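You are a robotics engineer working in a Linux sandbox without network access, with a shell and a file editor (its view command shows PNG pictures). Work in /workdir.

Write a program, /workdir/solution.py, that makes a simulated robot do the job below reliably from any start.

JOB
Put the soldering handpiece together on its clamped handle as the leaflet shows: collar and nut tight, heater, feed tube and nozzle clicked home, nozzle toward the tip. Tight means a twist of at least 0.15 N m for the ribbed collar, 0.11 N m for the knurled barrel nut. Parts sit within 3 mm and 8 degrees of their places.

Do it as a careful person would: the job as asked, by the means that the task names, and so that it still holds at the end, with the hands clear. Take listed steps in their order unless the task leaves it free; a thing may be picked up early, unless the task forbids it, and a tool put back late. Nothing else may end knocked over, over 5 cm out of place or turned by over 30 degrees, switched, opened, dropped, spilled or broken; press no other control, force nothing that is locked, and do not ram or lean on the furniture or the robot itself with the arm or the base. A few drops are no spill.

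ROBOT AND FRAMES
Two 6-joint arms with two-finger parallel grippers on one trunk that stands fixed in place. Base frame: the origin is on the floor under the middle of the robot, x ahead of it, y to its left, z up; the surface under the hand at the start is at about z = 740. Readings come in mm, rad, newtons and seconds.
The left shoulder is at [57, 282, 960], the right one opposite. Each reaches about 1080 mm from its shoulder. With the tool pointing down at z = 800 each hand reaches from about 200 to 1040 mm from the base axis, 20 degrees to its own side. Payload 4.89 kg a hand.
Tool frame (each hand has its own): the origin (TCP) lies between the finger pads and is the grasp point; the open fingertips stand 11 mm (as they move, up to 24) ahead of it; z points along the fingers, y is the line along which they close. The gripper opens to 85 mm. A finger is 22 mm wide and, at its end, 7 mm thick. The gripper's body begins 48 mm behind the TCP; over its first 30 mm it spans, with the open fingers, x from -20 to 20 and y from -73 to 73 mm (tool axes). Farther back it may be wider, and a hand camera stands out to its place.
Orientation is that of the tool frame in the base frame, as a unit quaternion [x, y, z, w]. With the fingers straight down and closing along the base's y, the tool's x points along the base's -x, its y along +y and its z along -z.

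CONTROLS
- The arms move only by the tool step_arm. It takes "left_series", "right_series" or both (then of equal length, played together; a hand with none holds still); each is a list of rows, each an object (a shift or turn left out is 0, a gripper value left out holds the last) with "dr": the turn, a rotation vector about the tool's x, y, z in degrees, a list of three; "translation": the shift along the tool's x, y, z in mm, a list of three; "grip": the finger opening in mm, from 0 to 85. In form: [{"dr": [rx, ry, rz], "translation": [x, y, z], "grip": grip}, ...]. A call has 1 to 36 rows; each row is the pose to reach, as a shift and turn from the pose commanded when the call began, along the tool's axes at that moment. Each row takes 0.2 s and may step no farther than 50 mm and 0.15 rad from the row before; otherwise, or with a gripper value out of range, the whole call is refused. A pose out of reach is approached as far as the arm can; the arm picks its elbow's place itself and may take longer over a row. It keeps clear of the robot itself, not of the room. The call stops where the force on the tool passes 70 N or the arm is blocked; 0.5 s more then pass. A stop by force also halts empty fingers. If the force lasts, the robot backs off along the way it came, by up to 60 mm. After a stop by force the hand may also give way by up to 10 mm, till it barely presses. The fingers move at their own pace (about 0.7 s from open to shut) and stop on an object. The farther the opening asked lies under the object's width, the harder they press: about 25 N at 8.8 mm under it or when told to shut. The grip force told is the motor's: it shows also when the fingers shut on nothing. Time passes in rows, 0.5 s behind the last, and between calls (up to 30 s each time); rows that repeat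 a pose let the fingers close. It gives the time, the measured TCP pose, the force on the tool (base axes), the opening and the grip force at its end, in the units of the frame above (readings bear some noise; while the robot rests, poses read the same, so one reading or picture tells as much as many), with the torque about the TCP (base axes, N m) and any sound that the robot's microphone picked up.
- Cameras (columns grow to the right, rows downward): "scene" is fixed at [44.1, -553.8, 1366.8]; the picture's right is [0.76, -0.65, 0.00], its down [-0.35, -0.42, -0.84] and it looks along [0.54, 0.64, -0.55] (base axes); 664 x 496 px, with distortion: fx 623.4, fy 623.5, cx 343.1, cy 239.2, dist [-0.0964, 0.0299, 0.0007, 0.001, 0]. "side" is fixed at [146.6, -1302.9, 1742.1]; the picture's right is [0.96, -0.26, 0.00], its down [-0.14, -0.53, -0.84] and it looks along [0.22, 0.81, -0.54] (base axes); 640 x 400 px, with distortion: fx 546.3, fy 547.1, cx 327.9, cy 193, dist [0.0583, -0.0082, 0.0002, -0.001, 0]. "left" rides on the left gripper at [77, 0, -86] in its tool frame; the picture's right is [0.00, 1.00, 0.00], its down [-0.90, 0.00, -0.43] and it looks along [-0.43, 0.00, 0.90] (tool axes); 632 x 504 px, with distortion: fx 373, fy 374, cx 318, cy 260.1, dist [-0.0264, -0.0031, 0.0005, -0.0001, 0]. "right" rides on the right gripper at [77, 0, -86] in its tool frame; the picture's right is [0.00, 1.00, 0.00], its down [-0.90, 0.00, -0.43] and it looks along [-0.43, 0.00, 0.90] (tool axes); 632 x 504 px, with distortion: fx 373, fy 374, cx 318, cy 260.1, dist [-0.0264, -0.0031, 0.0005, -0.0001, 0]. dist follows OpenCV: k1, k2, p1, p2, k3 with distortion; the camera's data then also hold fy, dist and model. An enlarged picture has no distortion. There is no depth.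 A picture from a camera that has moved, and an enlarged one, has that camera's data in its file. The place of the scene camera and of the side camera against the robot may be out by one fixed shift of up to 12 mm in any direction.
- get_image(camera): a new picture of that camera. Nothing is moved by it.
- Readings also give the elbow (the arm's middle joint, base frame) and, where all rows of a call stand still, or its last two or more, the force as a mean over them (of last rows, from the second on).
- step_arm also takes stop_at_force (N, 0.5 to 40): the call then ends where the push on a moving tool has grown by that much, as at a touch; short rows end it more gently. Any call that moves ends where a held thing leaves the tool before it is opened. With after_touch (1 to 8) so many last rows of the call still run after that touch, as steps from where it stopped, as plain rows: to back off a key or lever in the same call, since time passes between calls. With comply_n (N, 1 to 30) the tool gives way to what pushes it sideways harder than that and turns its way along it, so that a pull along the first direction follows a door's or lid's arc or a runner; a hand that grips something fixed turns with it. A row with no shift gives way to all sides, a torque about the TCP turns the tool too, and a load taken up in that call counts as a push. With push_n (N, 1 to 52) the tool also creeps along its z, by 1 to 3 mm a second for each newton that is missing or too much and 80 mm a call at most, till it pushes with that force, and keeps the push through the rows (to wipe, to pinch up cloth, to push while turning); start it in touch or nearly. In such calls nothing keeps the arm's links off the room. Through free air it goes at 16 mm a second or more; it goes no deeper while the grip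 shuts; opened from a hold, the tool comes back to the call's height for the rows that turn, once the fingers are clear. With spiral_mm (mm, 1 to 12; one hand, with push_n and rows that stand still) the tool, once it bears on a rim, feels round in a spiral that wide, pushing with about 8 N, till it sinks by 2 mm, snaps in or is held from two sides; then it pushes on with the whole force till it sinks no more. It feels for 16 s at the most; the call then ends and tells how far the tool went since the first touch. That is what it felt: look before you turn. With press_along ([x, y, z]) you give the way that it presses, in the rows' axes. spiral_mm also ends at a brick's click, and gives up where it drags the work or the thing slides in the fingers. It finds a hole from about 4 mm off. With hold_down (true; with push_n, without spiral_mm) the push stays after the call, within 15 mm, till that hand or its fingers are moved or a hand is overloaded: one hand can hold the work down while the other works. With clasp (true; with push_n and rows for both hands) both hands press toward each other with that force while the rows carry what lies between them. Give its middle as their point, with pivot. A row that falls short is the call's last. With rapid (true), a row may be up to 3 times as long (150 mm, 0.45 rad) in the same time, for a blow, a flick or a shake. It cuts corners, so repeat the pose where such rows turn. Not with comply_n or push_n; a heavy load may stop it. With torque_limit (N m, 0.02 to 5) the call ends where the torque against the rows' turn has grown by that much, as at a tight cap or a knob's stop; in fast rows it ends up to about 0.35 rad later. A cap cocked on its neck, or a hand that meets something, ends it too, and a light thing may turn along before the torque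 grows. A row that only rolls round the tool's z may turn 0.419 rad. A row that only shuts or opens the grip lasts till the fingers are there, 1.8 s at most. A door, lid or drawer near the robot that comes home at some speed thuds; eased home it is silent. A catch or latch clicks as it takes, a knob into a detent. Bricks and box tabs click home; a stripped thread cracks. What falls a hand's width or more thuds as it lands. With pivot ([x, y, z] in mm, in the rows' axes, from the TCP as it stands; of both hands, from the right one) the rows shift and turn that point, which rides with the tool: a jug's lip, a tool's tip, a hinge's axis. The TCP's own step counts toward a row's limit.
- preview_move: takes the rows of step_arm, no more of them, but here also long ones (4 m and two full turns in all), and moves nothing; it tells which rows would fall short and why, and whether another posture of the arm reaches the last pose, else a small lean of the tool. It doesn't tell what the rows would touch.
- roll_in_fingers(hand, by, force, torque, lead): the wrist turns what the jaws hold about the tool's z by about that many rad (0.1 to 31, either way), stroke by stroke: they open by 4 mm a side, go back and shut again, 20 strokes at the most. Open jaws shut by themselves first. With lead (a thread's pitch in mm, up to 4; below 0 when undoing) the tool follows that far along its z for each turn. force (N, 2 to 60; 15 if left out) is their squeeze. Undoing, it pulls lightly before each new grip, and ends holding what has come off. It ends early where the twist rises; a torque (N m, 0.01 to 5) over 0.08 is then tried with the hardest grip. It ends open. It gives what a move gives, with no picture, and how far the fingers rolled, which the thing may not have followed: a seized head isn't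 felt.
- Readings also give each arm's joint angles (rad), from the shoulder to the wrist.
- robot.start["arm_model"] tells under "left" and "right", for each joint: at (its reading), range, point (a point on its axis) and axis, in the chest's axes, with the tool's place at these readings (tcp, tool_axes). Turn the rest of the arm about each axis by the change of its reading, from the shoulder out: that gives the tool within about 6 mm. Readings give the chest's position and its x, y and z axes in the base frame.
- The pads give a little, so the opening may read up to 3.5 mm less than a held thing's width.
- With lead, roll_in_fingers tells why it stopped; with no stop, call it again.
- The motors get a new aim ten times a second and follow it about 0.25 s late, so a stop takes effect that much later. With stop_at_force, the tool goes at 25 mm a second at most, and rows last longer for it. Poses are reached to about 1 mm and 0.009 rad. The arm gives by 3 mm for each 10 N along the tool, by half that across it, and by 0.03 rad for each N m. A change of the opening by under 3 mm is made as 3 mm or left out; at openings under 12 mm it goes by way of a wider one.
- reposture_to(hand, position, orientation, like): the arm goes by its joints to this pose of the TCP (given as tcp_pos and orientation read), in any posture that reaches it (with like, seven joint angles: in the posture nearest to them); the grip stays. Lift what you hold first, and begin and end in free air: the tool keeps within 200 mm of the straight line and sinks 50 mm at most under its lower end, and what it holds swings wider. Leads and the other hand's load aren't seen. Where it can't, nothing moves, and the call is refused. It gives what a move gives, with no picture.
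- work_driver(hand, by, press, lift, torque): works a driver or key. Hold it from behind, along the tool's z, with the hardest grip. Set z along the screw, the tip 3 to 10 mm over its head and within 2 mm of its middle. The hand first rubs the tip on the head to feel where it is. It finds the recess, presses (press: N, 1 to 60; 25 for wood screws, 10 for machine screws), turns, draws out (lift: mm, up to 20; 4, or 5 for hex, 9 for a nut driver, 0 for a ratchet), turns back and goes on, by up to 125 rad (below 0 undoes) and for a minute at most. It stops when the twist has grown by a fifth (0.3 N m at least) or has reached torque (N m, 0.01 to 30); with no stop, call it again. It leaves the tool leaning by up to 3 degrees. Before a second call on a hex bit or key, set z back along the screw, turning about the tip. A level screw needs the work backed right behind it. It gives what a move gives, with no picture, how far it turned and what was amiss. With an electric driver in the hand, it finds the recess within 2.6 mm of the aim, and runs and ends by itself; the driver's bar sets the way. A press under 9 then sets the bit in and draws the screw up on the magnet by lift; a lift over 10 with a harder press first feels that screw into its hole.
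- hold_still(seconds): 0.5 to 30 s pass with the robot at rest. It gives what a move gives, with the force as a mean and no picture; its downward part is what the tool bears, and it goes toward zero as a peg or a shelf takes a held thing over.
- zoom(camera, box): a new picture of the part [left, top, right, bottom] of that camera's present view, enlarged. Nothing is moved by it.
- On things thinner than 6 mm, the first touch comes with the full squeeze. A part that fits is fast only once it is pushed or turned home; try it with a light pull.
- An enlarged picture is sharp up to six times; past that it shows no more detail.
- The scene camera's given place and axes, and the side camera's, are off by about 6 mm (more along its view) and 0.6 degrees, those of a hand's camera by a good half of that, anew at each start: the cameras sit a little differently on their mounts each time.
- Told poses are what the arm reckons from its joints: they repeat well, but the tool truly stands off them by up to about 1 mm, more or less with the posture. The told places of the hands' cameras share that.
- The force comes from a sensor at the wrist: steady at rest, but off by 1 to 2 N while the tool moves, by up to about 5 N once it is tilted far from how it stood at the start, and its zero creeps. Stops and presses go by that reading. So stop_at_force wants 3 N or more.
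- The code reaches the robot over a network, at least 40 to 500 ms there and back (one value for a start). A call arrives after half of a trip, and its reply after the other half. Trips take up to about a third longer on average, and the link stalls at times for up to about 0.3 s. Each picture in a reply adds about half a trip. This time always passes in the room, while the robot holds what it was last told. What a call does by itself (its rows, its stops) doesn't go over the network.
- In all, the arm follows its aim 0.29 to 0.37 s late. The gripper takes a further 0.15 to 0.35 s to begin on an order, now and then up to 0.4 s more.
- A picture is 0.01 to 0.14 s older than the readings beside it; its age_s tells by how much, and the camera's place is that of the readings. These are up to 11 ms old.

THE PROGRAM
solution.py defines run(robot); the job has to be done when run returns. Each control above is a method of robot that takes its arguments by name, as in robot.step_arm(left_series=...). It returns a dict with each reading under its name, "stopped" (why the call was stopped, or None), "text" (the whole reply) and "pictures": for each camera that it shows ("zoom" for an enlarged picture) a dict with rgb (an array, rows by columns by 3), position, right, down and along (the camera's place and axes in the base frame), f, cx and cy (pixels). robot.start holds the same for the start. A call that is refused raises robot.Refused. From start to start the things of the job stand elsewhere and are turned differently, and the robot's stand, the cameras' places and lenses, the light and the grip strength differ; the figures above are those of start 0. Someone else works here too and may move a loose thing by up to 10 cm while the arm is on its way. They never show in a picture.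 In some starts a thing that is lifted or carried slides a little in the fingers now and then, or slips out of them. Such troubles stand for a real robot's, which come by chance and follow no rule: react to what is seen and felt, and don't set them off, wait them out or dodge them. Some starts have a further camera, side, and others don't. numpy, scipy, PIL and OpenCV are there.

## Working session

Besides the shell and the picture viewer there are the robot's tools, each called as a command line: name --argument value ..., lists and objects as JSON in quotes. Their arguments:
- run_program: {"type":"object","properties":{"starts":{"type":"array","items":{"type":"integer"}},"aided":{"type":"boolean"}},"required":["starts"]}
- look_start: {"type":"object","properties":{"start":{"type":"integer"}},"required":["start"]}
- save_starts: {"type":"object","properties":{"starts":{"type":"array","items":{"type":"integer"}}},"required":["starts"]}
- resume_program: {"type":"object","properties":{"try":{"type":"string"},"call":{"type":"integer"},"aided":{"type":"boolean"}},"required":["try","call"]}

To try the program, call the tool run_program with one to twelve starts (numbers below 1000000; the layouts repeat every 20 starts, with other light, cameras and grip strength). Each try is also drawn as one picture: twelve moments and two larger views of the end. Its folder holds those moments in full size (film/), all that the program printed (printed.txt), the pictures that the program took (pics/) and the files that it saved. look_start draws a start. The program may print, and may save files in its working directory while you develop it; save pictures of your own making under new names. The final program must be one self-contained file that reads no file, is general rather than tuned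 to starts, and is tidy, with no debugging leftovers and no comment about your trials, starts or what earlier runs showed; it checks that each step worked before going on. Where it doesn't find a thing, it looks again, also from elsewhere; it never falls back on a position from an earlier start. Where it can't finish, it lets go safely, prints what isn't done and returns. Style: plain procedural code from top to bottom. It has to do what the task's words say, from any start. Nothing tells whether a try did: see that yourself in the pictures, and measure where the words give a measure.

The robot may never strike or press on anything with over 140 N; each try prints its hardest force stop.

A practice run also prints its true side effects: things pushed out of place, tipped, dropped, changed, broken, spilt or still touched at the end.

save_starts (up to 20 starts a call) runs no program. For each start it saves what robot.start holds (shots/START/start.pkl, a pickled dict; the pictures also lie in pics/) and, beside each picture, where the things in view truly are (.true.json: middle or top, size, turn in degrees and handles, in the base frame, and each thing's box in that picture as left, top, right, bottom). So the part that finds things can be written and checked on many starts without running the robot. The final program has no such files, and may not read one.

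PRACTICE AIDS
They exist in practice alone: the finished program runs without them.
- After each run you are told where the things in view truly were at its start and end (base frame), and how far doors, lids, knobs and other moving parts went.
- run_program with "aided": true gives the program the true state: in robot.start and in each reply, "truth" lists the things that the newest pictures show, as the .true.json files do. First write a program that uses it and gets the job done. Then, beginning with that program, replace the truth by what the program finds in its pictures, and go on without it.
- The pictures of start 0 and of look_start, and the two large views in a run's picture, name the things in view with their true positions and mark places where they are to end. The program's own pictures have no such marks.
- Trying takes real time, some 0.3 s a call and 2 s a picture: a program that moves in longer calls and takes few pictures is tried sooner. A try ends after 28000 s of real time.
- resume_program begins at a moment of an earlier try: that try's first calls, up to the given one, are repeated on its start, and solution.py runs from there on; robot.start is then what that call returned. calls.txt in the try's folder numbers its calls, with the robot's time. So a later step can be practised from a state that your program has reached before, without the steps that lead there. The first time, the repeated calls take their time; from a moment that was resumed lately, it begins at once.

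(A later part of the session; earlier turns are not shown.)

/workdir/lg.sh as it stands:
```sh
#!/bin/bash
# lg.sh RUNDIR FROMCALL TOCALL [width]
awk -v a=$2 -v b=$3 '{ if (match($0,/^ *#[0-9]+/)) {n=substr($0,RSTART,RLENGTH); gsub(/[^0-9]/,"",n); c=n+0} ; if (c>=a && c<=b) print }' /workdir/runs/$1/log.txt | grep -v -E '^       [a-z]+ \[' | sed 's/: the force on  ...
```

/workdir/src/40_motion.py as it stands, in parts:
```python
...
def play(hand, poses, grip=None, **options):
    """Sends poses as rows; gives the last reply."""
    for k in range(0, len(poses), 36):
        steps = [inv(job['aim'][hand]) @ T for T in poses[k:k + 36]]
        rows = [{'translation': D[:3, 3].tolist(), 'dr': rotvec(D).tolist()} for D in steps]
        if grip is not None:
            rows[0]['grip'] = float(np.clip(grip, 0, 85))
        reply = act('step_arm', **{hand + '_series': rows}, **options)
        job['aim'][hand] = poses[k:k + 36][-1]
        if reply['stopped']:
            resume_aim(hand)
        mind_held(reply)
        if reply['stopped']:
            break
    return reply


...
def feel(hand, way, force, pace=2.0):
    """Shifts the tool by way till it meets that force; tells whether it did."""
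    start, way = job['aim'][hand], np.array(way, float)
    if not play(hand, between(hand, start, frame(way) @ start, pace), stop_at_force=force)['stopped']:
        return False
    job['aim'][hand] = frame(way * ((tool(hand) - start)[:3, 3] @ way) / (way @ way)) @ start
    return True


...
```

```bash
cd /workdir && for s in 53 54 55 56 58 63 68 72; do echo == $s; grep  "way nozzle" -A100 runs/018_start$s/log.txt | grep -E "^enter|^sunk|^pressed|^examine|snap |Setback|heard" | sed 's/: the force on the tool changed.*//; s/_series//; s/step_arm //; s/stop_at_force/F/' | cut -c1-170; done
```

```text
== 53
enter nozzle True depth 2.9
Setback: the nozzle and its place are not seen clearly.
enter nozzle True depth 2.6
enter nozzle True depth 3.2
   #434 t=1092 {'right': 14, 'F': 11} [561.0, -0.8, 939.8] F [-0.4, -0.6, 4.4] w 10.6 | heard: snap
enter nozzle False depth 7.2
sunk nozzle 0.7
examine nozzle 0.68 [ 1.63 -0.71 -1.02] [  0.03   0.     1.13   0.22   0.26 -13.04] over 1.1
== snap carried_nozzle call 444 t 1105.3 cpu 219
   #451 t=1131 {'left': 36, 'F': 8} [560.9, -1.4, 1012.2] F [1.1, -0.1, -0.6] w 9.9 | heard: pop
enter nozzle True depth 2.9
enter nozzle True depth 3.8
   #469 t=1162 {'left': 13, 'F': 11} [561.8, -2.0, 940.8] F [-0.7, 0.8, 4.3] w 9.9 | heard: snap
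enter nozzle False depth 7.6
sunk nozzle 0.4
examine nozzle 0.69 [-0.15  0.46 -1.27] [-0.47 -0.32  1.13  0.34 -0.62  3.36] over 1.1
== snap carried_nozzle call 477 t 1172.5 cpu 226
== snap done_nozzle call 477 t 1172.5 cpu 226
== 54
enter nozzle True depth 2.9
enter nozzle True depth 4.1
sunk nozzle 4.1
   #459 t=1111 {'right': 27, 'F': 25} [560.9, 0.1, 934.6] F [-1.3, -1.4, 14.7] w 9.9 | heard: snap
pressed nozzle -2.9 {'tube', 'heater', 'nozzle'}
examine nozzle 0.68 [ 0.48 -0.46 -0.69] [ 0.39 -0.09  1.01  0.12 -0.14 -0.51] over 1.0
== snap carried_nozzle call 466 t 1120.5 cpu 153
== snap done_nozzle call 466 t 1120.5 cpu 153
== 55
enter nozzle True depth 2.6
enter nozzle True depth 3.8
   #380 t=1020 {'right': 15, 'F': 11} [562.8, -1.2, 939.4] F [-0.5, -1.9, 5.8] w 10.4 | heard: snap
enter nozzle False depth 7.8
sunk nozzle 0.2
examine nozzle 0.66 [ 0.47 -0.56 -0.96] [-0.04 -0.01  0.99 -0.04 -0.04 -4.88] over 1.0
== snap carried_nozzle call 387 t 1029.7 cpu 133
== snap done_nozzle call 387 t 1029.7 cpu 133
== 56
enter nozzle True depth 3.2
enter nozzle True depth 4.2
sunk nozzle 4.1
   #413 t=920 {'left': 27, 'F': 25} [560.0, 49.2, 934.4] F [-1.9, 1.7, 14.1] w 9.9 | heard: snap
pressed nozzle -3.4 {'heater', 'nozzle', 'tube'}
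examine nozzle 0.65 [ 1.38  0.29 -0.8 ] [-0.31 -0.09  0.89 -0.09 -0.26 -1.01] over 0.9
== snap carried_nozzle call 421 t 931.2 cpu 143
== snap done_nozzle call 421 t 931.2 cpu 143
== 58
enter nozzle True depth 2.8
enter nozzle True depth 3.7
   #530 t=1096 {'right': 15, 'F': 11} [661.3, 50.0, 939.2] F [-2.5, -1.1, 5.2] w 10.3 | heard: snap
enter nozzle False depth 7.0
sunk nozzle 1.0
examine nozzle 0.67 [ 1.44 -0.5  -0.81] [  0.34  -0.1    1.43   0.32   0.09 -12.12] over 1.4
== snap carried_nozzle call 537 t 1103.6 cpu 156
   #545 t=1129 {'left': 36, 'F': 8} [659.4, 49.5, 1011.5] F [0.5, -0.4, -0.3] w 10.3 | heard: pop
enter nozzle True depth 2.8
enter nozzle True depth 3.9
   #570 t=1165 {'left': 15, 'F': 11} [660.9, 49.3, 939.7] F [0.8, -0.4, -4.5] w 10.3 | heard: snap stopped in row 15 (left hand)
enter nozzle True depth 7.0
sunk nozzle 1.2
examine nozzle 0.70 [-0.2   1.16 -1.42] [-0.48 -0.19  2.69  0.57 -0.74 -1.05] over 2.7
== snap carried_nozzle call 578 t 1174.6 cpu 166
   #586 t=1197 {'left': 36, 'F': 8} [661.0, 48.6, 1012.9] F [0.4, -0.6, 0.2] w 10.3 | heard: pop
enter nozzle True depth 2.8
enter nozzle True depth 3.7
   #608 t=1234 {'left': 14, 'F': 11} [661.8, 48.2, 941.3] F [0.1, -0.3, -4.6] w 10.3 | heard: snap stopped in row 14 (left hand)
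enter nozzle True depth 6.6
sunk nozzle 1.8
examine nozzle 0.67 [-0.39  1.09 -1.51] [-0.54 -0.36  2.63  0.16 -0.17 -0.12] over 2.6
== snap carried_nozzle call 616 t 1242.6 cpu 178
   #624 t=1266 {'left': 36, 'F': 8} [661.1, 48.9, 1013.1] F [0.5, -0.3, 0.0] w 10.1 | heard: pop
enter nozzle True depth 2.7
enter nozzle True depth 3.7
sunk nozzle 4.1
   #643 t=1298 {'left': 27, 'F': 25} [661.2, 46.8, 940.0] F [-2.1, 1.1, 18.8] w 10.1 | heard: snap
pressed nozzle -0.4 {'nozzle', 'heater', 'tube'}
examine nozzle 0.68 [-0.19  1.02 -1.26] [-0.71 -0.5   0.89  0.3  -0.38 -6.33] over 0.9
== snap carried_nozzle call 650 t 1306.6 cpu 186
   #657 t=1329 {'left': 36, 'F': 8} [660.4, 48.3, 1011.2] F [0.8, -0.9, 0.2] w 10.3 | heard: pop
enter nozzle True depth 3.0
enter nozzle True depth 4.0
sunk nozzle 3.9
   #679 t=1364 {'left': 27, 'F': 25} [661.5, 48.0, 936.6] F [-1.4, 0.1, 13.7] w 10.1 | heard: snap
pressed nozzle -2.7 {'nozzle', 'heater', 'tube'}
examine nozzle 0.69 [-0.25  1.08 -1.16] [-0.81 -0.56  0.84  0.21 -0.38 -8.35] over 0.8
== snap carried_nozzle call 686 t 1372.3 cpu 194
   #693 t=1394 {'left': 36, 'F': 8} [659.9, 47.7, 1011.6] F [0.5, -0.4, 0.6] w 10.3 | heard: pop
enter nozzle True depth 2.7
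enter nozzle True depth 3.9
   #714 t=1430 {'left': 14, 'F': 11} [661.7, 47.9, 940.0] F [1.2, -1.2, -4.1] w 10.3 | heard: snap stopped in row 14 (left hand)
enter nozzle True depth 7.0
sunk nozzle 1.7
examine nozzle 0.68 [-0.26  1.17 -1.27] [-0.79 -0.57  2.43  0.11 -0.18  0.24] over 2.4
== snap carried_nozzle call 722 t 1439.2 cpu 207
   #730 t=1462 {'left': 36, 'F': 8} [660.2, 48.1, 1012.6] F [1.0, -0.1, 0.8] w 10.3 | heard: pop
enter nozzle True depth 2.8
enter nozzle True depth 4.1
sunk nozzle 4.0
   #755 t=1499 {'left': 27, 'F': 25} [662.2, 47.8, 939.5] F [-2.5, 1.4, 19.4] w 10.3 | heard: snap
pressed nozzle -0.2 {'nozzle', 'heater', 'tube'}
examine nozzle 0.69 [-0.31  0.96 -1.44] [-0.83 -0.58  0.77  0.2  -0.53  0.08] over 0.8
== snap carried_nozzle call 762 t 1506.9 cpu 216
== snap done_nozzle call 762 t 1506.9 cpu 216
== 63
enter nozzle True depth 2.8
enter nozzle True depth 3.2
enter nozzle True depth 4.0
sunk nozzle 3.9
   #407 t=934 {'left': 27, 'F': 25} [559.9, 98.3, 938.1] F [-2.1, -0.6, 20.9] w 10.1 | heard: snap
pressed nozzle -0.4 {'heater', 'nozzle', 'tube'}
examine nozzle 0.65 [ 1.09  0.88 -0.01] [-0.49 -0.22  0.6  -0.05  0.03 -3.19] over 0.6
== snap carried_nozzle call 415 t 945.1 cpu 152
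== snap done_nozzle call 415 t 945.1 cpu 152
== 68
enter nozzle True depth 3.0
enter nozzle True depth 2.9
   #639 t=1206 {'left': 14, 'F': 11} [610.5, 94.5, 939.8] F [-1.5, -0.3, 5.1] w 9.9 | heard: snap
enter nozzle False depth 7.6
sunk nozzle 0.2
examine nozzle 0.65 [ 0.74  1.19 -0.21] [-0.72 -0.44  0.91  0.11 -0.47  6.4 ] over 0.9
== snap carried_nozzle call 646 t 1213.2 cpu 247
   #654 t=1236 {'left': 36, 'F': 8} [611.2, 97.9, 1011.4] F [-0.9, 0.2, -0.2] w 10.3 | heard: pop
enter nozzle True depth 2.4
enter nozzle True depth 4.4
sunk nozzle 3.5
   #692 t=1286 {'left': 26, 'F': 25} [613.0, 98.8, 938.6] F [-3.9, -0.6, 17.1] w 10.3 | heard: snap
pressed nozzle -0.7 {'heater', 'nozzle', 'tube'}
examine nozzle 0.64 [0.2  1.05 0.01] [-0.51 -0.44  0.54  0.61 -0.61  0.59] over 0.5
== snap carried_nozzle call 699 t 1294.0 cpu 264
== snap done_nozzle call 699 t 1294.0 cpu 264
== 72
enter nozzle True depth 2.5
enter nozzle True depth 3.5
enter nozzle True depth 4.1
Setback: the nozzle does not enter.
enter nozzle True depth 2.3
enter nozzle True depth 3.5
   #493 t=1136 {'right': 14, 'F': 11} [561.6, -2.0, 939.6] F [-0.6, 0.5, -4.9] w 10.1 | heard: snap stopped in row 14 (right hand)
enter nozzle True depth 6.3
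sunk nozzle 2.4
examine nozzle 0.60 [ 0.45  0.36 -1.25] [-0.12  0.04  2.58  0.03  0.42 -6.03] over 2.6
== snap carried_nozzle call 503 t 1149.3 cpu 185
   #510 t=1176 {'right': 36, 'F': 8} [559.6, -1.7, 1013.5] F [-0.8, 0.0, -0.3] w 10.5 | heard: pop
enter nozzle True depth 2.5
enter nozzle True depth 3.3
   #534 t=1218 {'right': 15, 'F': 11} [558.1, -1.3, 941.7] F [-0.5, -0.2, -5.0] w 10.5 | heard: snap stopped in row 15 (right hand)
enter nozzle True depth 6.9
sunk nozzle 1.4
examine nozzle 0.60 [ 0.48  0.19 -1.01] [ 0.06  0.07  2.05 -0.05 -0.76  6.45] over 2.0
== snap carried_nozzle call 543 t 1230.2 cpu 199
   #550 t=1253 {'right': 36, 'F': 8} [560.2, -1.7, 1012.7] F [-0.4, -0.1, -0.4] w 10.5 | heard: pop
enter nozzle True depth 2.1
enter nozzle True depth 3.5
   #580 t=1317 {'right': 14, 'F': 11} [561.1, -2.0, 939.7] F [-0.7, -0.4, 6.1] w 10.5 | heard: snap
enter nozzle False depth 7.7
sunk nozzle 0.5
examine nozzle 0.71 [-0.06  0.15 -0.86] [  0.01   0.01   0.88   0.06  -0.11 -12.22] over 0.9
== snap carried_nozzle call 588 t 1327.7 cpu 231
   #595 t=1351 {'right': 36, 'F': 8} [560.4, -1.9, 1011.2] F [-0.5, 0.0, -0.7] w 10.5 | heard: pop
enter nozzle True depth 2.5
enter nozzle True depth 3.4
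enter nozzle True depth 3.7
Setback: the nozzle does not enter.
enter nozzle True depth 2.6
enter nozzle True depth 3.5
   #635 t=1420 {'right': 15, 'F': 11} [561.3, -1.4, 939.8] F [-1.6, -0.8, 6.8] w 10.5 | heard: snap
enter nozzle False depth 7.6
sunk nozzle 0.5
examine nozzle 0.69 [-0.09  0.2  -1.18] [ 0.14 -0.05  0.74  0.03 -0.38 -4.42] over 0.7
== snap carried_nozzle call 642 t 1428.3 cpu 245
== snap done_nozzle call 642 t 1428.3 cpu 245
```

```bash
cd /workdir && ./lg.sh 018_start59 100 175 200 | head -70; ls runs/018_start59/*.jpg | head -40 | xargs -n1 basename | tr '\n' ' '
```

```text
   #100 t=156 {'left': 15, 'F': 7} [659.9, 30.2, 913.3] F [-0.9, -0.3, 0.4] w 4.8 | 
enter heater False depth 9.6
   #101 t=158 {'left': 4, 'F': 4} [659.7, 30.4, 910.5] F [0.1, -1.1, 0.7] w 4.8 | stopped in row 4 (left hand)
sunk heater 1.1
   #102 t=162 {'left': 21, 'F': 25} [660.1, 29.9, 907.2] F [-0.7, -0.2, 14.2] w 4.8 | heard: snap
pressed heater -2.2 {'heater'}
watch right ahead 37 theirs -16 azimuth 37 [3.74 3.65 2.42 1.46 0.74 0.27 0.05 0.08 0.36 0.91 1.45 1.55 1.9 ]
examine heater 0.73 [ 0.55  1.45 -0.24] [ 0.06  0.09  0.01  0.01  0.5  -0.  ] over 0.0
== snap carried_heater call 109 t 170.2 cpu 54
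== snap done_heater call 109 t 170.2 cpu 54
way bracket fit left 3.1 slant 30 30 [ 9.9  -0.   26.31] 34 34 over 0 spin 0
confirm bracket 0.85 [ 1.26  0.92 -0.28]
   #114 t=185 {'left': 1, 'F': 5} [727.5, 100.3, 789.1] F [0.8, -2.1, -0.2] w 34.0 | 
   #115 t=187 {'left': 7, 'F': 5} [737.7, 93.2, 767.2] F [0.9, -1.6, 0.3] w 34.0 | 
watch right ahead 37 theirs -60 azimuth 7 [1.22 1.36 1.94 2.2  1.65 1.48 1.44 1.99 3.15 3.99]
gauge bracket wide [0.62 0.86 0.67 0.85] slid [ 0.35 -0.43 -1.17] [1.   0.3  0.21] [0.44 0.28 0.11] [ 0.23 -0.07 -0.1 ]
align bracket off [-0.23  0.51 14.2 ] tilts [-0.71 -0.07 -0.4 ]
gauge bracket  [0.68 0.93 0.69 0.85] slid [-0.1  -0.07  0.2 ] [ 0.46  0.15 -0.31] [ 0.62 -0.14 -0.2 ] [0.59 0.51 0.04]
align bracket off [-0.51  0.26 -0.09] tilts [-0.81 -0.37 -0.38]
gauge bracket  [0.67 0.93 0.53 0.86] slid [-0.01 -0.03  0.06] [0.24 0.17 0.01] [ 1.06 -0.36 -0.21] [ 0.94  0.81 -0.1 ]
align bracket off [-0.77  0.29  0.12] tilts [-0.41 -0.02  0.01]
   #130 t=212 {'left': 15, 'F': 7} [657.0, 32.9, 950.8] F [1.3, -1.2, 0.2] w 22.8 | 
enter bracket False depth 9.5
   #131 t=215 {'left': 13, 'F': 4} [657.1, 32.7, 900.0] F [1.1, -1.3, -0.2] w 22.8 | 
watch right ahead 37 theirs -59 azimuth 7 [1.48 1.5  2.12 2.57 2.39 2.03 2.09 2.32 3.19 3.9 ]
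gauge bracket  [0.72 0.72 0.75 0.78] slid [-0.14 -0.02  0.15] [ 0.04 -0.22 -0.21] [ 0.81 -0.15 -0.36] [-0.11  0.77  0.23]
align bracket off [-0.17 -0.13 -0.27] tilts [-0.43 -0.3   0.15]
   #136 t=222 {'left': 15, 'F': 7} [657.2, 32.8, 885.8] F [0.3, -0.9, -0.2] w 22.8 | 
enter bracket False depth 10.4
   #137 t=224 {'left': 6, 'F': 4} [657.1, 33.1, 882.6] F [1.6, -0.8, -0.2] w 22.8 | stopped in row 4 (left hand)
sunk bracket 4.0
   #139 t=226 {'left': 5, 'F': 6} [657.2, 33.1, 882.3] F [1.3, -1.2, 0.4] w 22.8 | stopped in row 5 (left hand)
sunk bracket 3.7
   #141 t=229 {'left': 5, 'F': 6} [657.2, 33.4, 882.2] F [1.5, -0.9, -0.8] w 22.8 | stopped in row 4 (left hand)
sunk bracket 3.6
watch right ahead 37 theirs -62 azimuth 47 [1.92 1.17 0.69 0.48 0.52 0.83 0.5  0.3  0.35 0.67 1.26 2.08 3.16]
examine bracket 0.11 [0.05 0.85 0.38] [-0.14 -0.15  0.3   0.12  0.48 11.31] over 0.3
watch right ahead 37 theirs -62 azimuth 7 [1.92 1.17 0.69 0.48 0.52 0.83 0.5  0.3  0.35 0.67 1.26 2.08 3.16]
examine bracket 0.35 [ 0.45  0.43 -0.05] [-2.05 -0.35  3.33  0.4  -0.92  9.25] over 3.3
examine bracket 0.09 [ 0.97  0.53 -0.31] [ 0.07  0.   -0.18  0.19 -0.18 -5.87] over 14.8
examine bracket -0.05 [ 0.89  0.46 -0.18] [-0.02 -0.    0.07 -0.08  0.08  5.89] over 30.1
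== snap carried_bracket call 153 t 244.4 cpu 70
watch right ahead 37 theirs -62 azimuth 47 [1.92 1.17 0.69 0.48 0.52 0.83 0.5  0.3  0.35 0.67 1.26 2.08 3.16]
examine bracket 0.11 [0.05 0.66 0.31] [-0.08 -0.12  0.29  0.01  0.85 10.82] over 0.3
watch right ahead 37 theirs -62 azimuth 7 [1.92 1.17 0.69 0.48 0.52 0.83 0.5  0.3  0.35 0.67 1.26 2.08 3.16]
examine bracket 0.35 [ 0.53  0.17 -0.27] [-1.94 -0.33  3.44  0.32 -0.5  10.72] over 3.4
examine bracket 0.09 [ 1.16  0.33 -0.3 ] [-0.04  0.03 -0.2   0.07 -0.22 -8.89] over 14.8
examine bracket -0.05 [ 1.04  0.29 -0.18] [ 0.03  0.   -0.12  0.02  0.06 11.9 ] over 29.9
found nut 0.92 [557.96  43.36 747.04] tilt 0
found spacer 0.90 [774.1  -87.34 747.14] tilt 0
found barrel 0.87 [786.96 249.58 764.39] tilt 0
found collar 0.83 [588.37 104.28 752.25] tilt 110
found tube 0.75 [ 723.78 -100.51  779.44] tilt 0
found nozzle 0.73 [ 723.52 -161.13  771.54] tilt 0
found tip 0.72 [649.77 239.55 775.89] tilt 0
found nut 0.93 [557.92  43.4  747.04] tilt 0
found spacer 0.93 [774.21 -87.56 747.14] tilt 0
found barrel 0.90 [786.85 249.77 764.39] tilt 0
found collar 0.83 [588.43 104.31 752.25] tilt 110
found tube 0.81 [ 723.88 -100.8   779.44] tilt 0
found nozzle 0.78 [ 723.5  -161.08  771.54] tilt 0
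found tip 0.72 [649.85 239.34 775.89] tilt 0
found nut 0.93 [557.96  43.43 747.04] tilt 0
found spacer 0.93 [774.23 -87.57 747.14] tilt 0
found barrel 0.90 [786.84 249.79 764.39] tilt 0
found collar 0.84 [588.43 104.28 752.23] tilt 110
found tube 0.81 [ 723.89 -100.82  779.44] tilt 0
found nozzle 0.78 [ 723.5  -161.08  771.54] tilt 0
found tip 0.77 [649.75 239.04 775.89] tilt 0
Setback: the bracket is not to be seen.
d010_cal.jpg d012_cal.jpg d013_cal.jpg d015_cal.jpg d017_cal.jpg d019_cal.jpg d023_cal.jpg d025_cal.jpg d026_cal.jpg d028_cal.jpg d030_cal.jpg d032_cal.jpg d080_pick.jpg d089_gauge.jpg d090_gauge.jpg d092_gauge.jpg d093_gauge.jpg d095_gauge.jpg d096_gauge.jpg d098_gauge.jpg d099_gauge.jpg d109_exam.jpg d112_pick.jpg d122_gauge.jpg d123_gauge.jpg d125_gauge.jpg d126_gauge.jpg d128_gauge.jpg d129_gauge.jpg d134_gauge.jpg d135_gauge.jpg d148_exam.jpg d151_exam.jpg d152_exam.jpg d153_exam.jpg d156_exam.jpg d159_exam.jpg d160_exam.jpg d161_exam.jpg d264_exam.jpg 
```

```bash
cd /workdir && cat dm.py | head -30; ./py dm.py runs/018_start59 d134 d135 d148 d151 -c 2
```

```text
import sys,cv2,glob,numpy as np,argparse
a=argparse.ArgumentParser(); a.add_argument('dir'); a.add_argument('pats',nargs='*',default=['*']); a.add_argument('-c',type=int,default=4); a.add_argument('-s',type=float,default=.7); a.add_argument('-o',default='tmp/m.png'); a.add_argument('-k',type=int,default=0);a.add_argument('-m',type=int,default=24)
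a=a.parse_args()
d=glob.glob(f'runs/{a.dir}*')[0] if not a.dir.startswith('runs') else a.dir
fs=sorted({f for p in a.pats for f in glob.glob(f'{d}/d{p}.jpg')+glob.glob(f'{d}/pics/{p}_*.png')*(p[0].isdigit() and '*' not in p)},key=lambda f:f.split('/')[-1].lstrip('d'))[a.k:a.k+a.m]
ims=[]
for f in fs:
    im=cv2.imread(f)[::-1,::-1]
    if f.endswith('png'): im=(255*(im/255.)**.7).astype(np.uint8)
    im=cv2.resize(im,(int(632*a.s),int(504*a.s)),interpolation=cv2.INTER_AREA)
    cv2.putText(im,f.split('/')[-1][:-4],(5,18),0,0.55,(0,0,0),4);cv2.putText(im,f.split('/')[-1][:-4],(5,18),0,0.55,(0,255,255),1); ims.append(im)
while len(ims)%a.c: ims.append(ims[0]*0)
cv2.imwrite(a.o,np.vstack([np.hstack(ims[i:i+a.c]) for i in range(0,len(ims),a.c)])); print(len(fs))Traceback (most recent call last):
  File "/workdir/dm.py", line 13, in <module>
    cv2.imwrite(a.o,np.vstack([np.hstack(ims[i:i+a.c]) for i in range(0,len(ims),a.c)])); print(len(fs))
                    ~~~~~~~~~^^^^^^^^^^^^^^^^^^^^^^^^^^^^^^^^^^^^^^^^^^^^^^^^^^^^^^^^^^
    return _nx.concatenate(arrs, 0, dtype=dtype, casting=casting)
           ~~~~~~~~~~~~~~~^^^^^^^^^^^^^^^^^^^^^^^^^^^^^^^^^^^^^^^
ValueError: need at least one array to concatenate
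```

View /workdir/tmp/m.png

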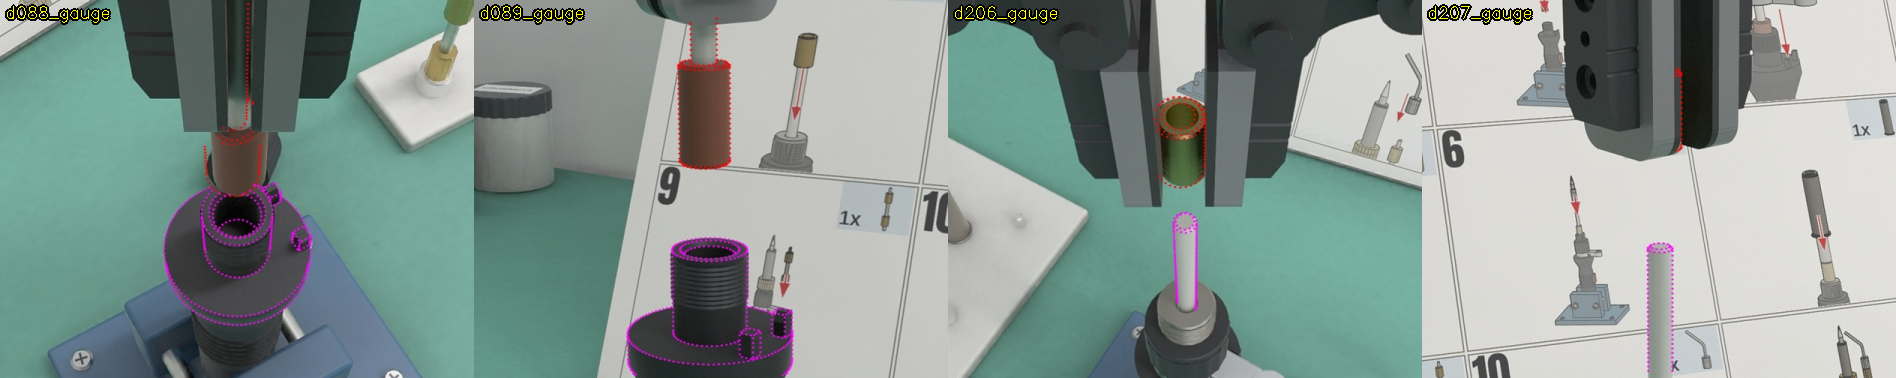

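```bash
cd /workdir && ./py dm.py runs/018_start59 '134*' '135*' '148*' '151*' -c 2 -s 0.9
```

```text
4
```

View /workdir/tmp/m.png

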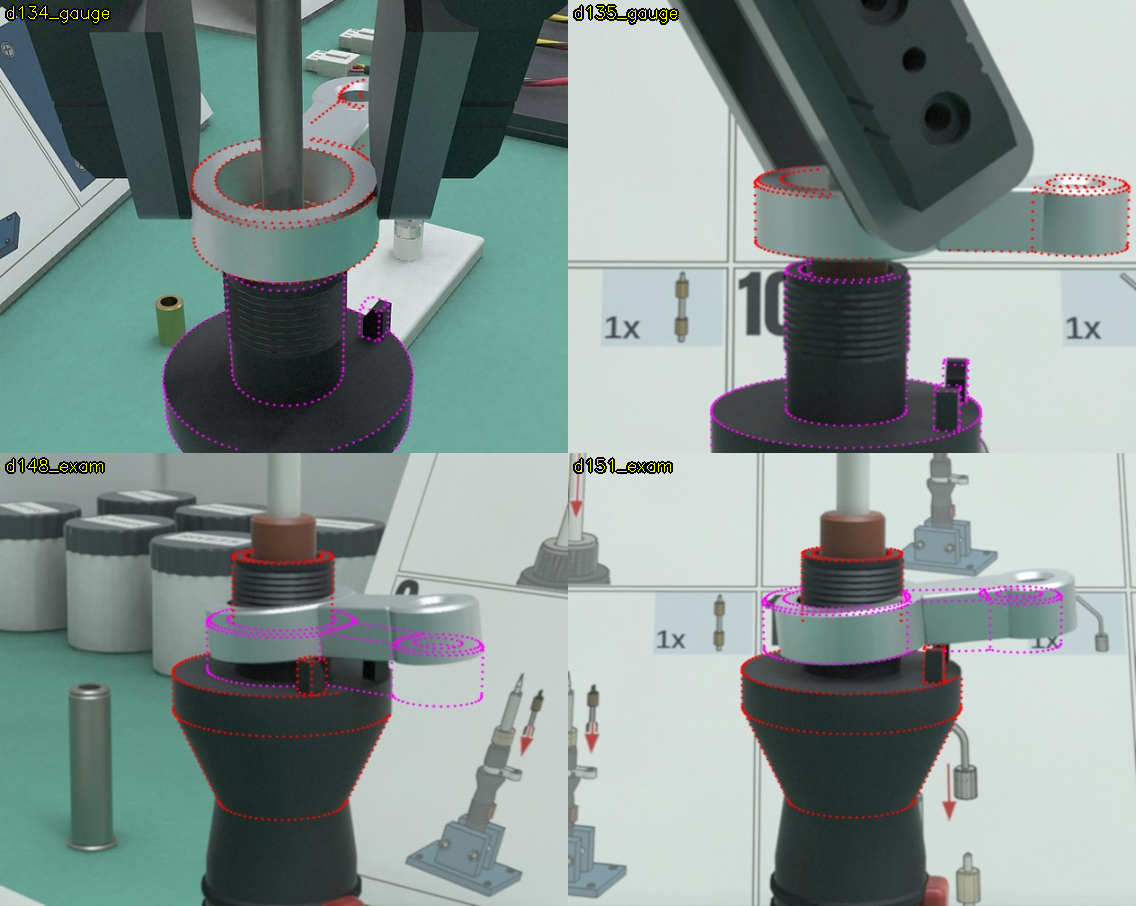

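```bash
cd /workdir && ./py dm.py runs/018_start59 '112*' '122*' '123*' '128*' '129*' -c 3 -s 1
```

```text
5
```

View /workdir/tmp/m.png

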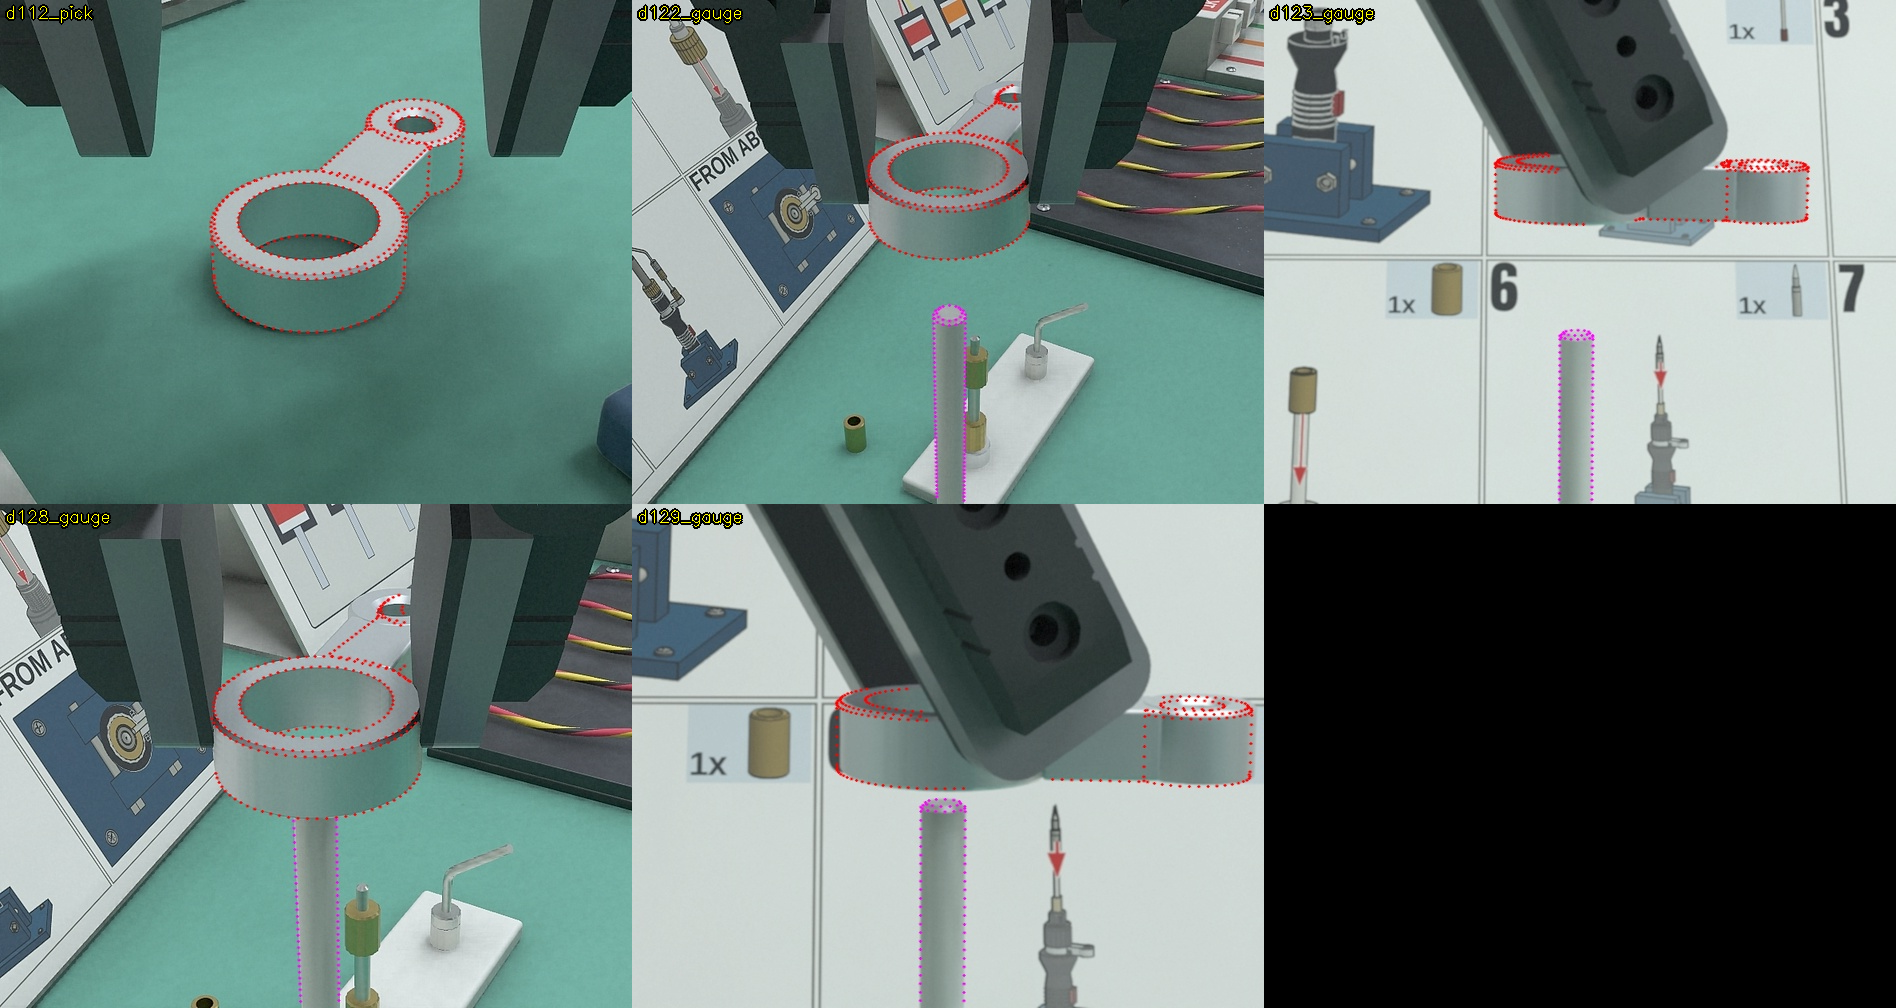

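```bash
cd /workdir && head -3 runs/018_start57/calls.txt; for p in "57 210 217" "58 106 113" "58 218 226" "62 255 262"; do set -- $p; echo == $1; ./lg.sh 018_start$1 $2 $3 200 | head -12; awk -v a=$2 -v b=$3 '$1+0>=a && $1+0<=b' runs/018_start$1/calls.txt | cut -c1-160; done
```

```text
1 2.7 s step_arm
2 5.4 s step_arm
3 7.5 s step_arm
== 57
   #211 t=526 {'left': 8, 'F': 5} [551.2, 240.0, 810.9] F [0.1, -0.4, 0.2] w 22.7 | 
   #212 t=528 {'left': 7, 'F': 5} [551.8, 240.1, 786.2] F [0.0, -0.5, -0.1] w 22.7 | 
   #216 t=536 {'left': 18} [559.5, 59.7, 1061.5] F [0.1, 0.0, -0.6] w 0.0 | heard: thud stopped in row 15 (left hand): the held thing left the tool; the commanded pose is now the measured one
Setback: the tip slipped out of the fingers.
== snap setback_tip call 222 t 545.7 cpu 94
watch right ahead 42 theirs -52 azimuth 52 [2.04 1.21 0.65 0.35 0.3  0.51 0.56 0.3  0.3  0.57 1.11 1.9  2.91]
examine tip 0.08 [ 0.42  0.48 -0.4 ] [-0.41  0.32 -0.1   0.48  0.55  0.  ] over -0.1
watch right ahead 42 theirs -52 azimuth 22 [2.04 1.21 0.65 0.35 0.3  0.51 0.56 0.3  0.3  0.57 1.11 1.9  2.91]
examine tip 0.03 [ 0.7  -0.2  -0.58] [ 0.08 -0.05 -0.12  0.14 -0.14  0.  ] over -0.1
examine tip -0.01 [ 0.75 -0.19 -0.68] [ 0.1  -0.19 -0.69  0.47  0.06 -0.  ] over 14.3
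examine tip -0.07 [ 0.8  -0.21 -0.63] [ 0.04 -0.12 -0.2  -0.17 -0.12  0.  ] over 29.8
found nut 0.94 [359.8  -80.74 747.68] tilt 0
210 523.4 s step_arm
211 525.9 s step_arm
212 528.2 s step_arm
213 529.9 s step_arm
214 531.3 s step_arm
215 532.4 s step_arm
216 536.0 s step_arm
217 537.5 s step_arm
== 58
   #108 t=192 {'right': 1, 'F': 5} [754.1, 27.5, 789.0] F [0.0, -2.8, 0.3] w 30.7 | 
   #109 t=194 {'right': 7, 'F': 5} [761.9, 36.3, 766.5] F [0.1, -2.8, 0.8] w 30.7 | 
   #112 t=200 {'right': 16} [751.9, 40.1, 1060.3] F [0.2, -2.9, -0.1] w 0.0 | heard: thud stopped in row 9 (right hand): the held thing left the tool; the commanded pose is now the measured one
Setback: the bracket slipped out of the fingers.
== snap setback_bracket call 118 t 209.7 cpu 59
watch right ahead 40 theirs -37 azimuth 30 [3.07 1.97 1.13 0.55 0.23 0.19 0.35 0.77 0.79 0.74 0.96 1.41 2.17]
examine bracket -0.05 [-0.21  0.63 -0.7 ] [-0.13 -0.06  0.1  -1.09  0.39 10.67] over 0.1
watch right ahead 40 theirs -37 azimuth 40 [3.07 1.97 1.13 0.55 0.23 0.19 0.35 0.77 0.79 0.74 0.96 1.41 2.17]
examine bracket -0.03 [-0.37  0.7  -0.67] [-0.24 -0.18  0.22 -0.54  0.28 13.13] over 0.2
examine bracket 0.04 [-0.31  0.72 -0.78] [ 0.01  0.05  0.01 -1.03 -0.38  8.12] over 15.0
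examine bracket -0.05 [-0.37  0.65 -0.67] [ -0.13  -0.13  -0.24   0.03   0.15 -12.44] over 29.8
found nut 0.93 [665.66 -71.38 747.93] tilt 0
106 188.8 s zoom
107 191.1 s step_arm
108 192.0 s step_arm
109 194.2 s step_arm
110 195.9 s step_arm
111 197.2 s step_arm
112 199.6 s step_arm
113 201.0 s step_arm
== 58
   #222 t=377 {'left': 6, 'F': 5} [529.6, 98.9, 787.2] F [-0.7, -0.2, 1.5] w 39.1 | 
   #223 t=380 {'left': 7, 'F': 5} [517.1, 87.9, 768.1] F [-1.2, 0.3, 1.2] w 39.1 | 
   #225 t=383 {'left': 3} [517.9, 87.6, 787.7] F [-1.1, -0.2, 0.6] w 0.0 | stopped in row 3 (left hand): the held thing left the tool; the commanded pose is now the measured one
Setback: the collar slipped out of the fingers.
== snap setback_collar call 232 t 393.7 cpu 96
watch right ahead 40 theirs -37 azimuth 30 [3.   1.89 1.06 0.48 0.15 0.07 0.23 0.64 0.67 0.62 0.84 1.32 2.05]
examine collar 0.02 [ 0.12  0.86 -0.94] [ 0.06 -0.09 -0.05  0.42  0.47 -0.  ] over -2.4
watch right ahead 40 theirs -37 azimuth 40 [3.   1.89 1.06 0.48 0.15 0.07 0.23 0.64 0.67 0.62 0.84 1.32 2.05]
examine collar 0.03 [-0.5   0.5  -0.84] [-0.13  0.18 -0.21 -0.32  0.43  0.  ] over -2.6
examine collar -0.08 [-0.59  0.44 -0.83] [-0.19  0.23 -0.21 -0.59 -0.61  0.  ] over 12.4
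examine collar -0.07 [-0.37  0.49 -0.91] [-0.12  0.16 -0.11 -0.55 -0.35 -0.  ] over 27.5
found nut 0.93 [665.7  -71.31 747.93] tilt 0
218 372.4 s step_arm
219 372.5 s zoom
220 374.5 s step_arm
221 375.5 s step_arm
222 377.4 s step_arm
223 379.6 s step_arm
224 381.1 s step_arm
225 382.6 s step_arm
226 383.9 s step_arm
== 62
   #257 t=547 {'left': 3, 'F': 5} [693.1, 67.6, 816.0] F [-0.1, 0.3, -0.2] w 26.8 | 
   #258 t=549 {'left': 7, 'F': 5} [692.8, 67.6, 791.1] F [-0.2, 0.2, 0.0] w 26.8 | 
   #261 t=553 {'left': 14} [693.1, 67.1, 935.7] F [-0.1, 0.0, -0.5] w 0.0 | stopped in row 5 (left hand): the held thing left the tool; the commanded pose is now the measured one
Setback: the barrel slipped out of the fingers.
== snap setback_barrel call 267 t 562.4 cpu 91
watch right ahead 42 theirs -52 azimuth 52 [2.03 1.2  0.64 0.35 0.31 0.52 0.55 0.29 0.29 0.57 1.11 1.9  2.92]
examine barrel 0.15 [-0.72  0.81 -0.43] [ 0.03  0.02 -0.85 -1.04 -0.99  0.  ] over -0.8
watch right ahead 42 theirs -52 azimuth 22 [2.03 1.2  0.64 0.35 0.31 0.52 0.55 0.29 0.29 0.57 1.11 1.9  2.92]
examine barrel 0.41 [ 0.36  0.73 -0.78] [-0.03  0.14 -0.78 -1.4  -0.47  0.  ] over -0.8
examine barrel 0.14 [ 0.46  0.58 -0.59] [-0.21  0.69  0.26  0.07  0.26  0.  ] over 15.3
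examine barrel 0.26 [ 0.5   0.55 -0.64] [-0.33  0.92  3.64 -2.23 -0.87  0.  ] over 33.6
found nut 0.93 [ 473.19 -168.06  746.86] tilt 0
255 544.1 s zoom
256 545.3 s step_arm
257 546.6 s step_arm
258 548.7 s step_arm
259 550.0 s step_arm
260 551.4 s step_arm
261 552.8 s step_arm
262 554.1 s step_arm
```

```bash
cd /workdir && ./lg.sh 018_start57 222 470 200 | grep -E "found tip|way|Setback|confirm" ; grep -E "^ +tip" runs/018_start57/log.txt | sort -k1,1 | tail -30 | head -20; ./lg.sh 018_start62 262 340 200 | grep -E "found barrel|way|Setback|confirm"; ./lg.sh 018_start58 112 300 200 | grep -E "found (bracket|collar)|way|Setback|confirm"; ls runs/018_start57/film
```

```text
       tip [522.   164.   744.78] tilt 90 [0.49 0.49] [ 0.55 -0.09 -1.   -4.16 -0.15] yellow 0.02
       tip [522.   164.   744.78] tilt 90 [0.5 0.5] [ 0.48  0.16 -0.93 -3.94 -0.12] yellow 0.02
       tip [522.   164.   744.78] tilt 90 [0.5 0.5] [ 0.5  -0.08 -0.81 -3.88 -0.26] yellow 0.01
       tip [522.   164.   744.78] tilt 90 [0.5 0.5] [ 0.52 -0.18 -0.97 -4.17  0.01] yellow 0.02
       tip [522.   230.   744.78] tilt 90 [0.56 0.56] [-0.47 -0.32  0.65 -4.45  0.72] yellow 0.01
       tip [522.   230.   744.78] tilt 90 [0.59 0.59] [-0.39 -1.01  0.75 -3.58 -0.64] yellow 0.01
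       tip [522.   230.   744.78] tilt 90 [0.59 0.59] [-0.41 -0.46  0.6  -3.92 -0.33] yellow 0.01
       tip [522.   230.   744.78] tilt 90 [0.61 0.61] [-0.28  0.18  0.63  4.34 -0.66] yellow 0.01
       tip [522.   230.   744.78] tilt 90 [0.63 0.63] [-0.42 -0.2   0.85  2.93 -1.11] yellow 0.01
       tip [522.   230.   744.78] tilt 90 [0.63 0.63] [-0.44 -0.05  0.91  2.96 -0.99] yellow 0.01
       tip [522.   230.   744.78] tilt 90 [0.63 0.63] [-0.51  0.01  0.76  2.9  -0.41] yellow 0.01
       tip [522.   230.   744.78] tilt 90 [0.63 0.63] [-1.72 -1.74 -0.05  8.48  2.3 ] yellow 0.01
       tip [550.   240.   776.53] tilt 0 [0.75 0.75] [ 0.15  0.64 -0.73 -0.    0.  ] yellow 0.12
       tip [596.    42.   752.78] tilt 90 [0.54 0.54] [-0.64  0.54  0.79 -2.45  0.36] yellow -0.17
       tip [596.    48.   752.78] tilt 90 [0.53 0.53] [-0.92 -0.36 -0.97 -4.27 -3.81] yellow -0.31
       tip [596.    48.   752.78] tilt 90 [0.55 0.55] [-0.36 -0.83 -0.7  -4.44 -6.59] yellow -0.30
       tip [596.    48.   752.78] tilt 90 [0.55 0.55] [-0.74 -0.58 -0.82 -3.65 -5.59] yellow -0.30
       tip [598.    34.   776.53] tilt 0 [0.4 0.4] [-1.76  0.62 -0.29 -0.    0.  ] yellow -0.29
       tip [598.    34.   776.53] tilt 0 [0.42 0.42] [-1.28  0.65 -0.84 -0.    0.  ] yellow -0.31
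       tip [598.    34.   776.53] tilt 0 [0.43 0.43] [-0.74  1.01 -0.65  0.    0.  ] yellow -0.32
Setback: the bracket slipped out of the fingers.
found collar 0.84 [ 760.93 -166.31  753.12] tilt 110
found bracket 0.81 [771.65  58.08 744.43] tilt 0
way bracket fit left 3.3 slant 30 30 [ 9.9  -0.   26.31] 34 34 over 0 spin 0
confirm bracket 0.84 [ 1.15 -0.58  0.17]
way collar stage right 2.9 slant 10 10 [14.86  0.   13.34] 39 39 over -107 spin 0
confirm collar 0.78 [-1.17 -0.08  0.55]
way collar fit left 2.8 slant 40 70 [14.46  0.   23.98] 39 36 over 0 spin 0
confirm collar 0.63 [-0.83 -0.35 -0.67]
Setback: the collar slipped out of the fingers.
found collar 0.72 [499.01  74.81 753.03] tilt 101
way collar fit left 2.3 slant 31 70 [14.46  0.   23.98] 39 36 over 0 spin 0
confirm collar 0.50 [ 2.32 -0.92  1.19]
00_0s.png
01_21s.png
02_59s.png
03_83s.png
04_138s.png
05_179s.png
06_245s.png
07_307s.png
08_437s.png
09_546s.png
10_723s.png
11_865s.png
```

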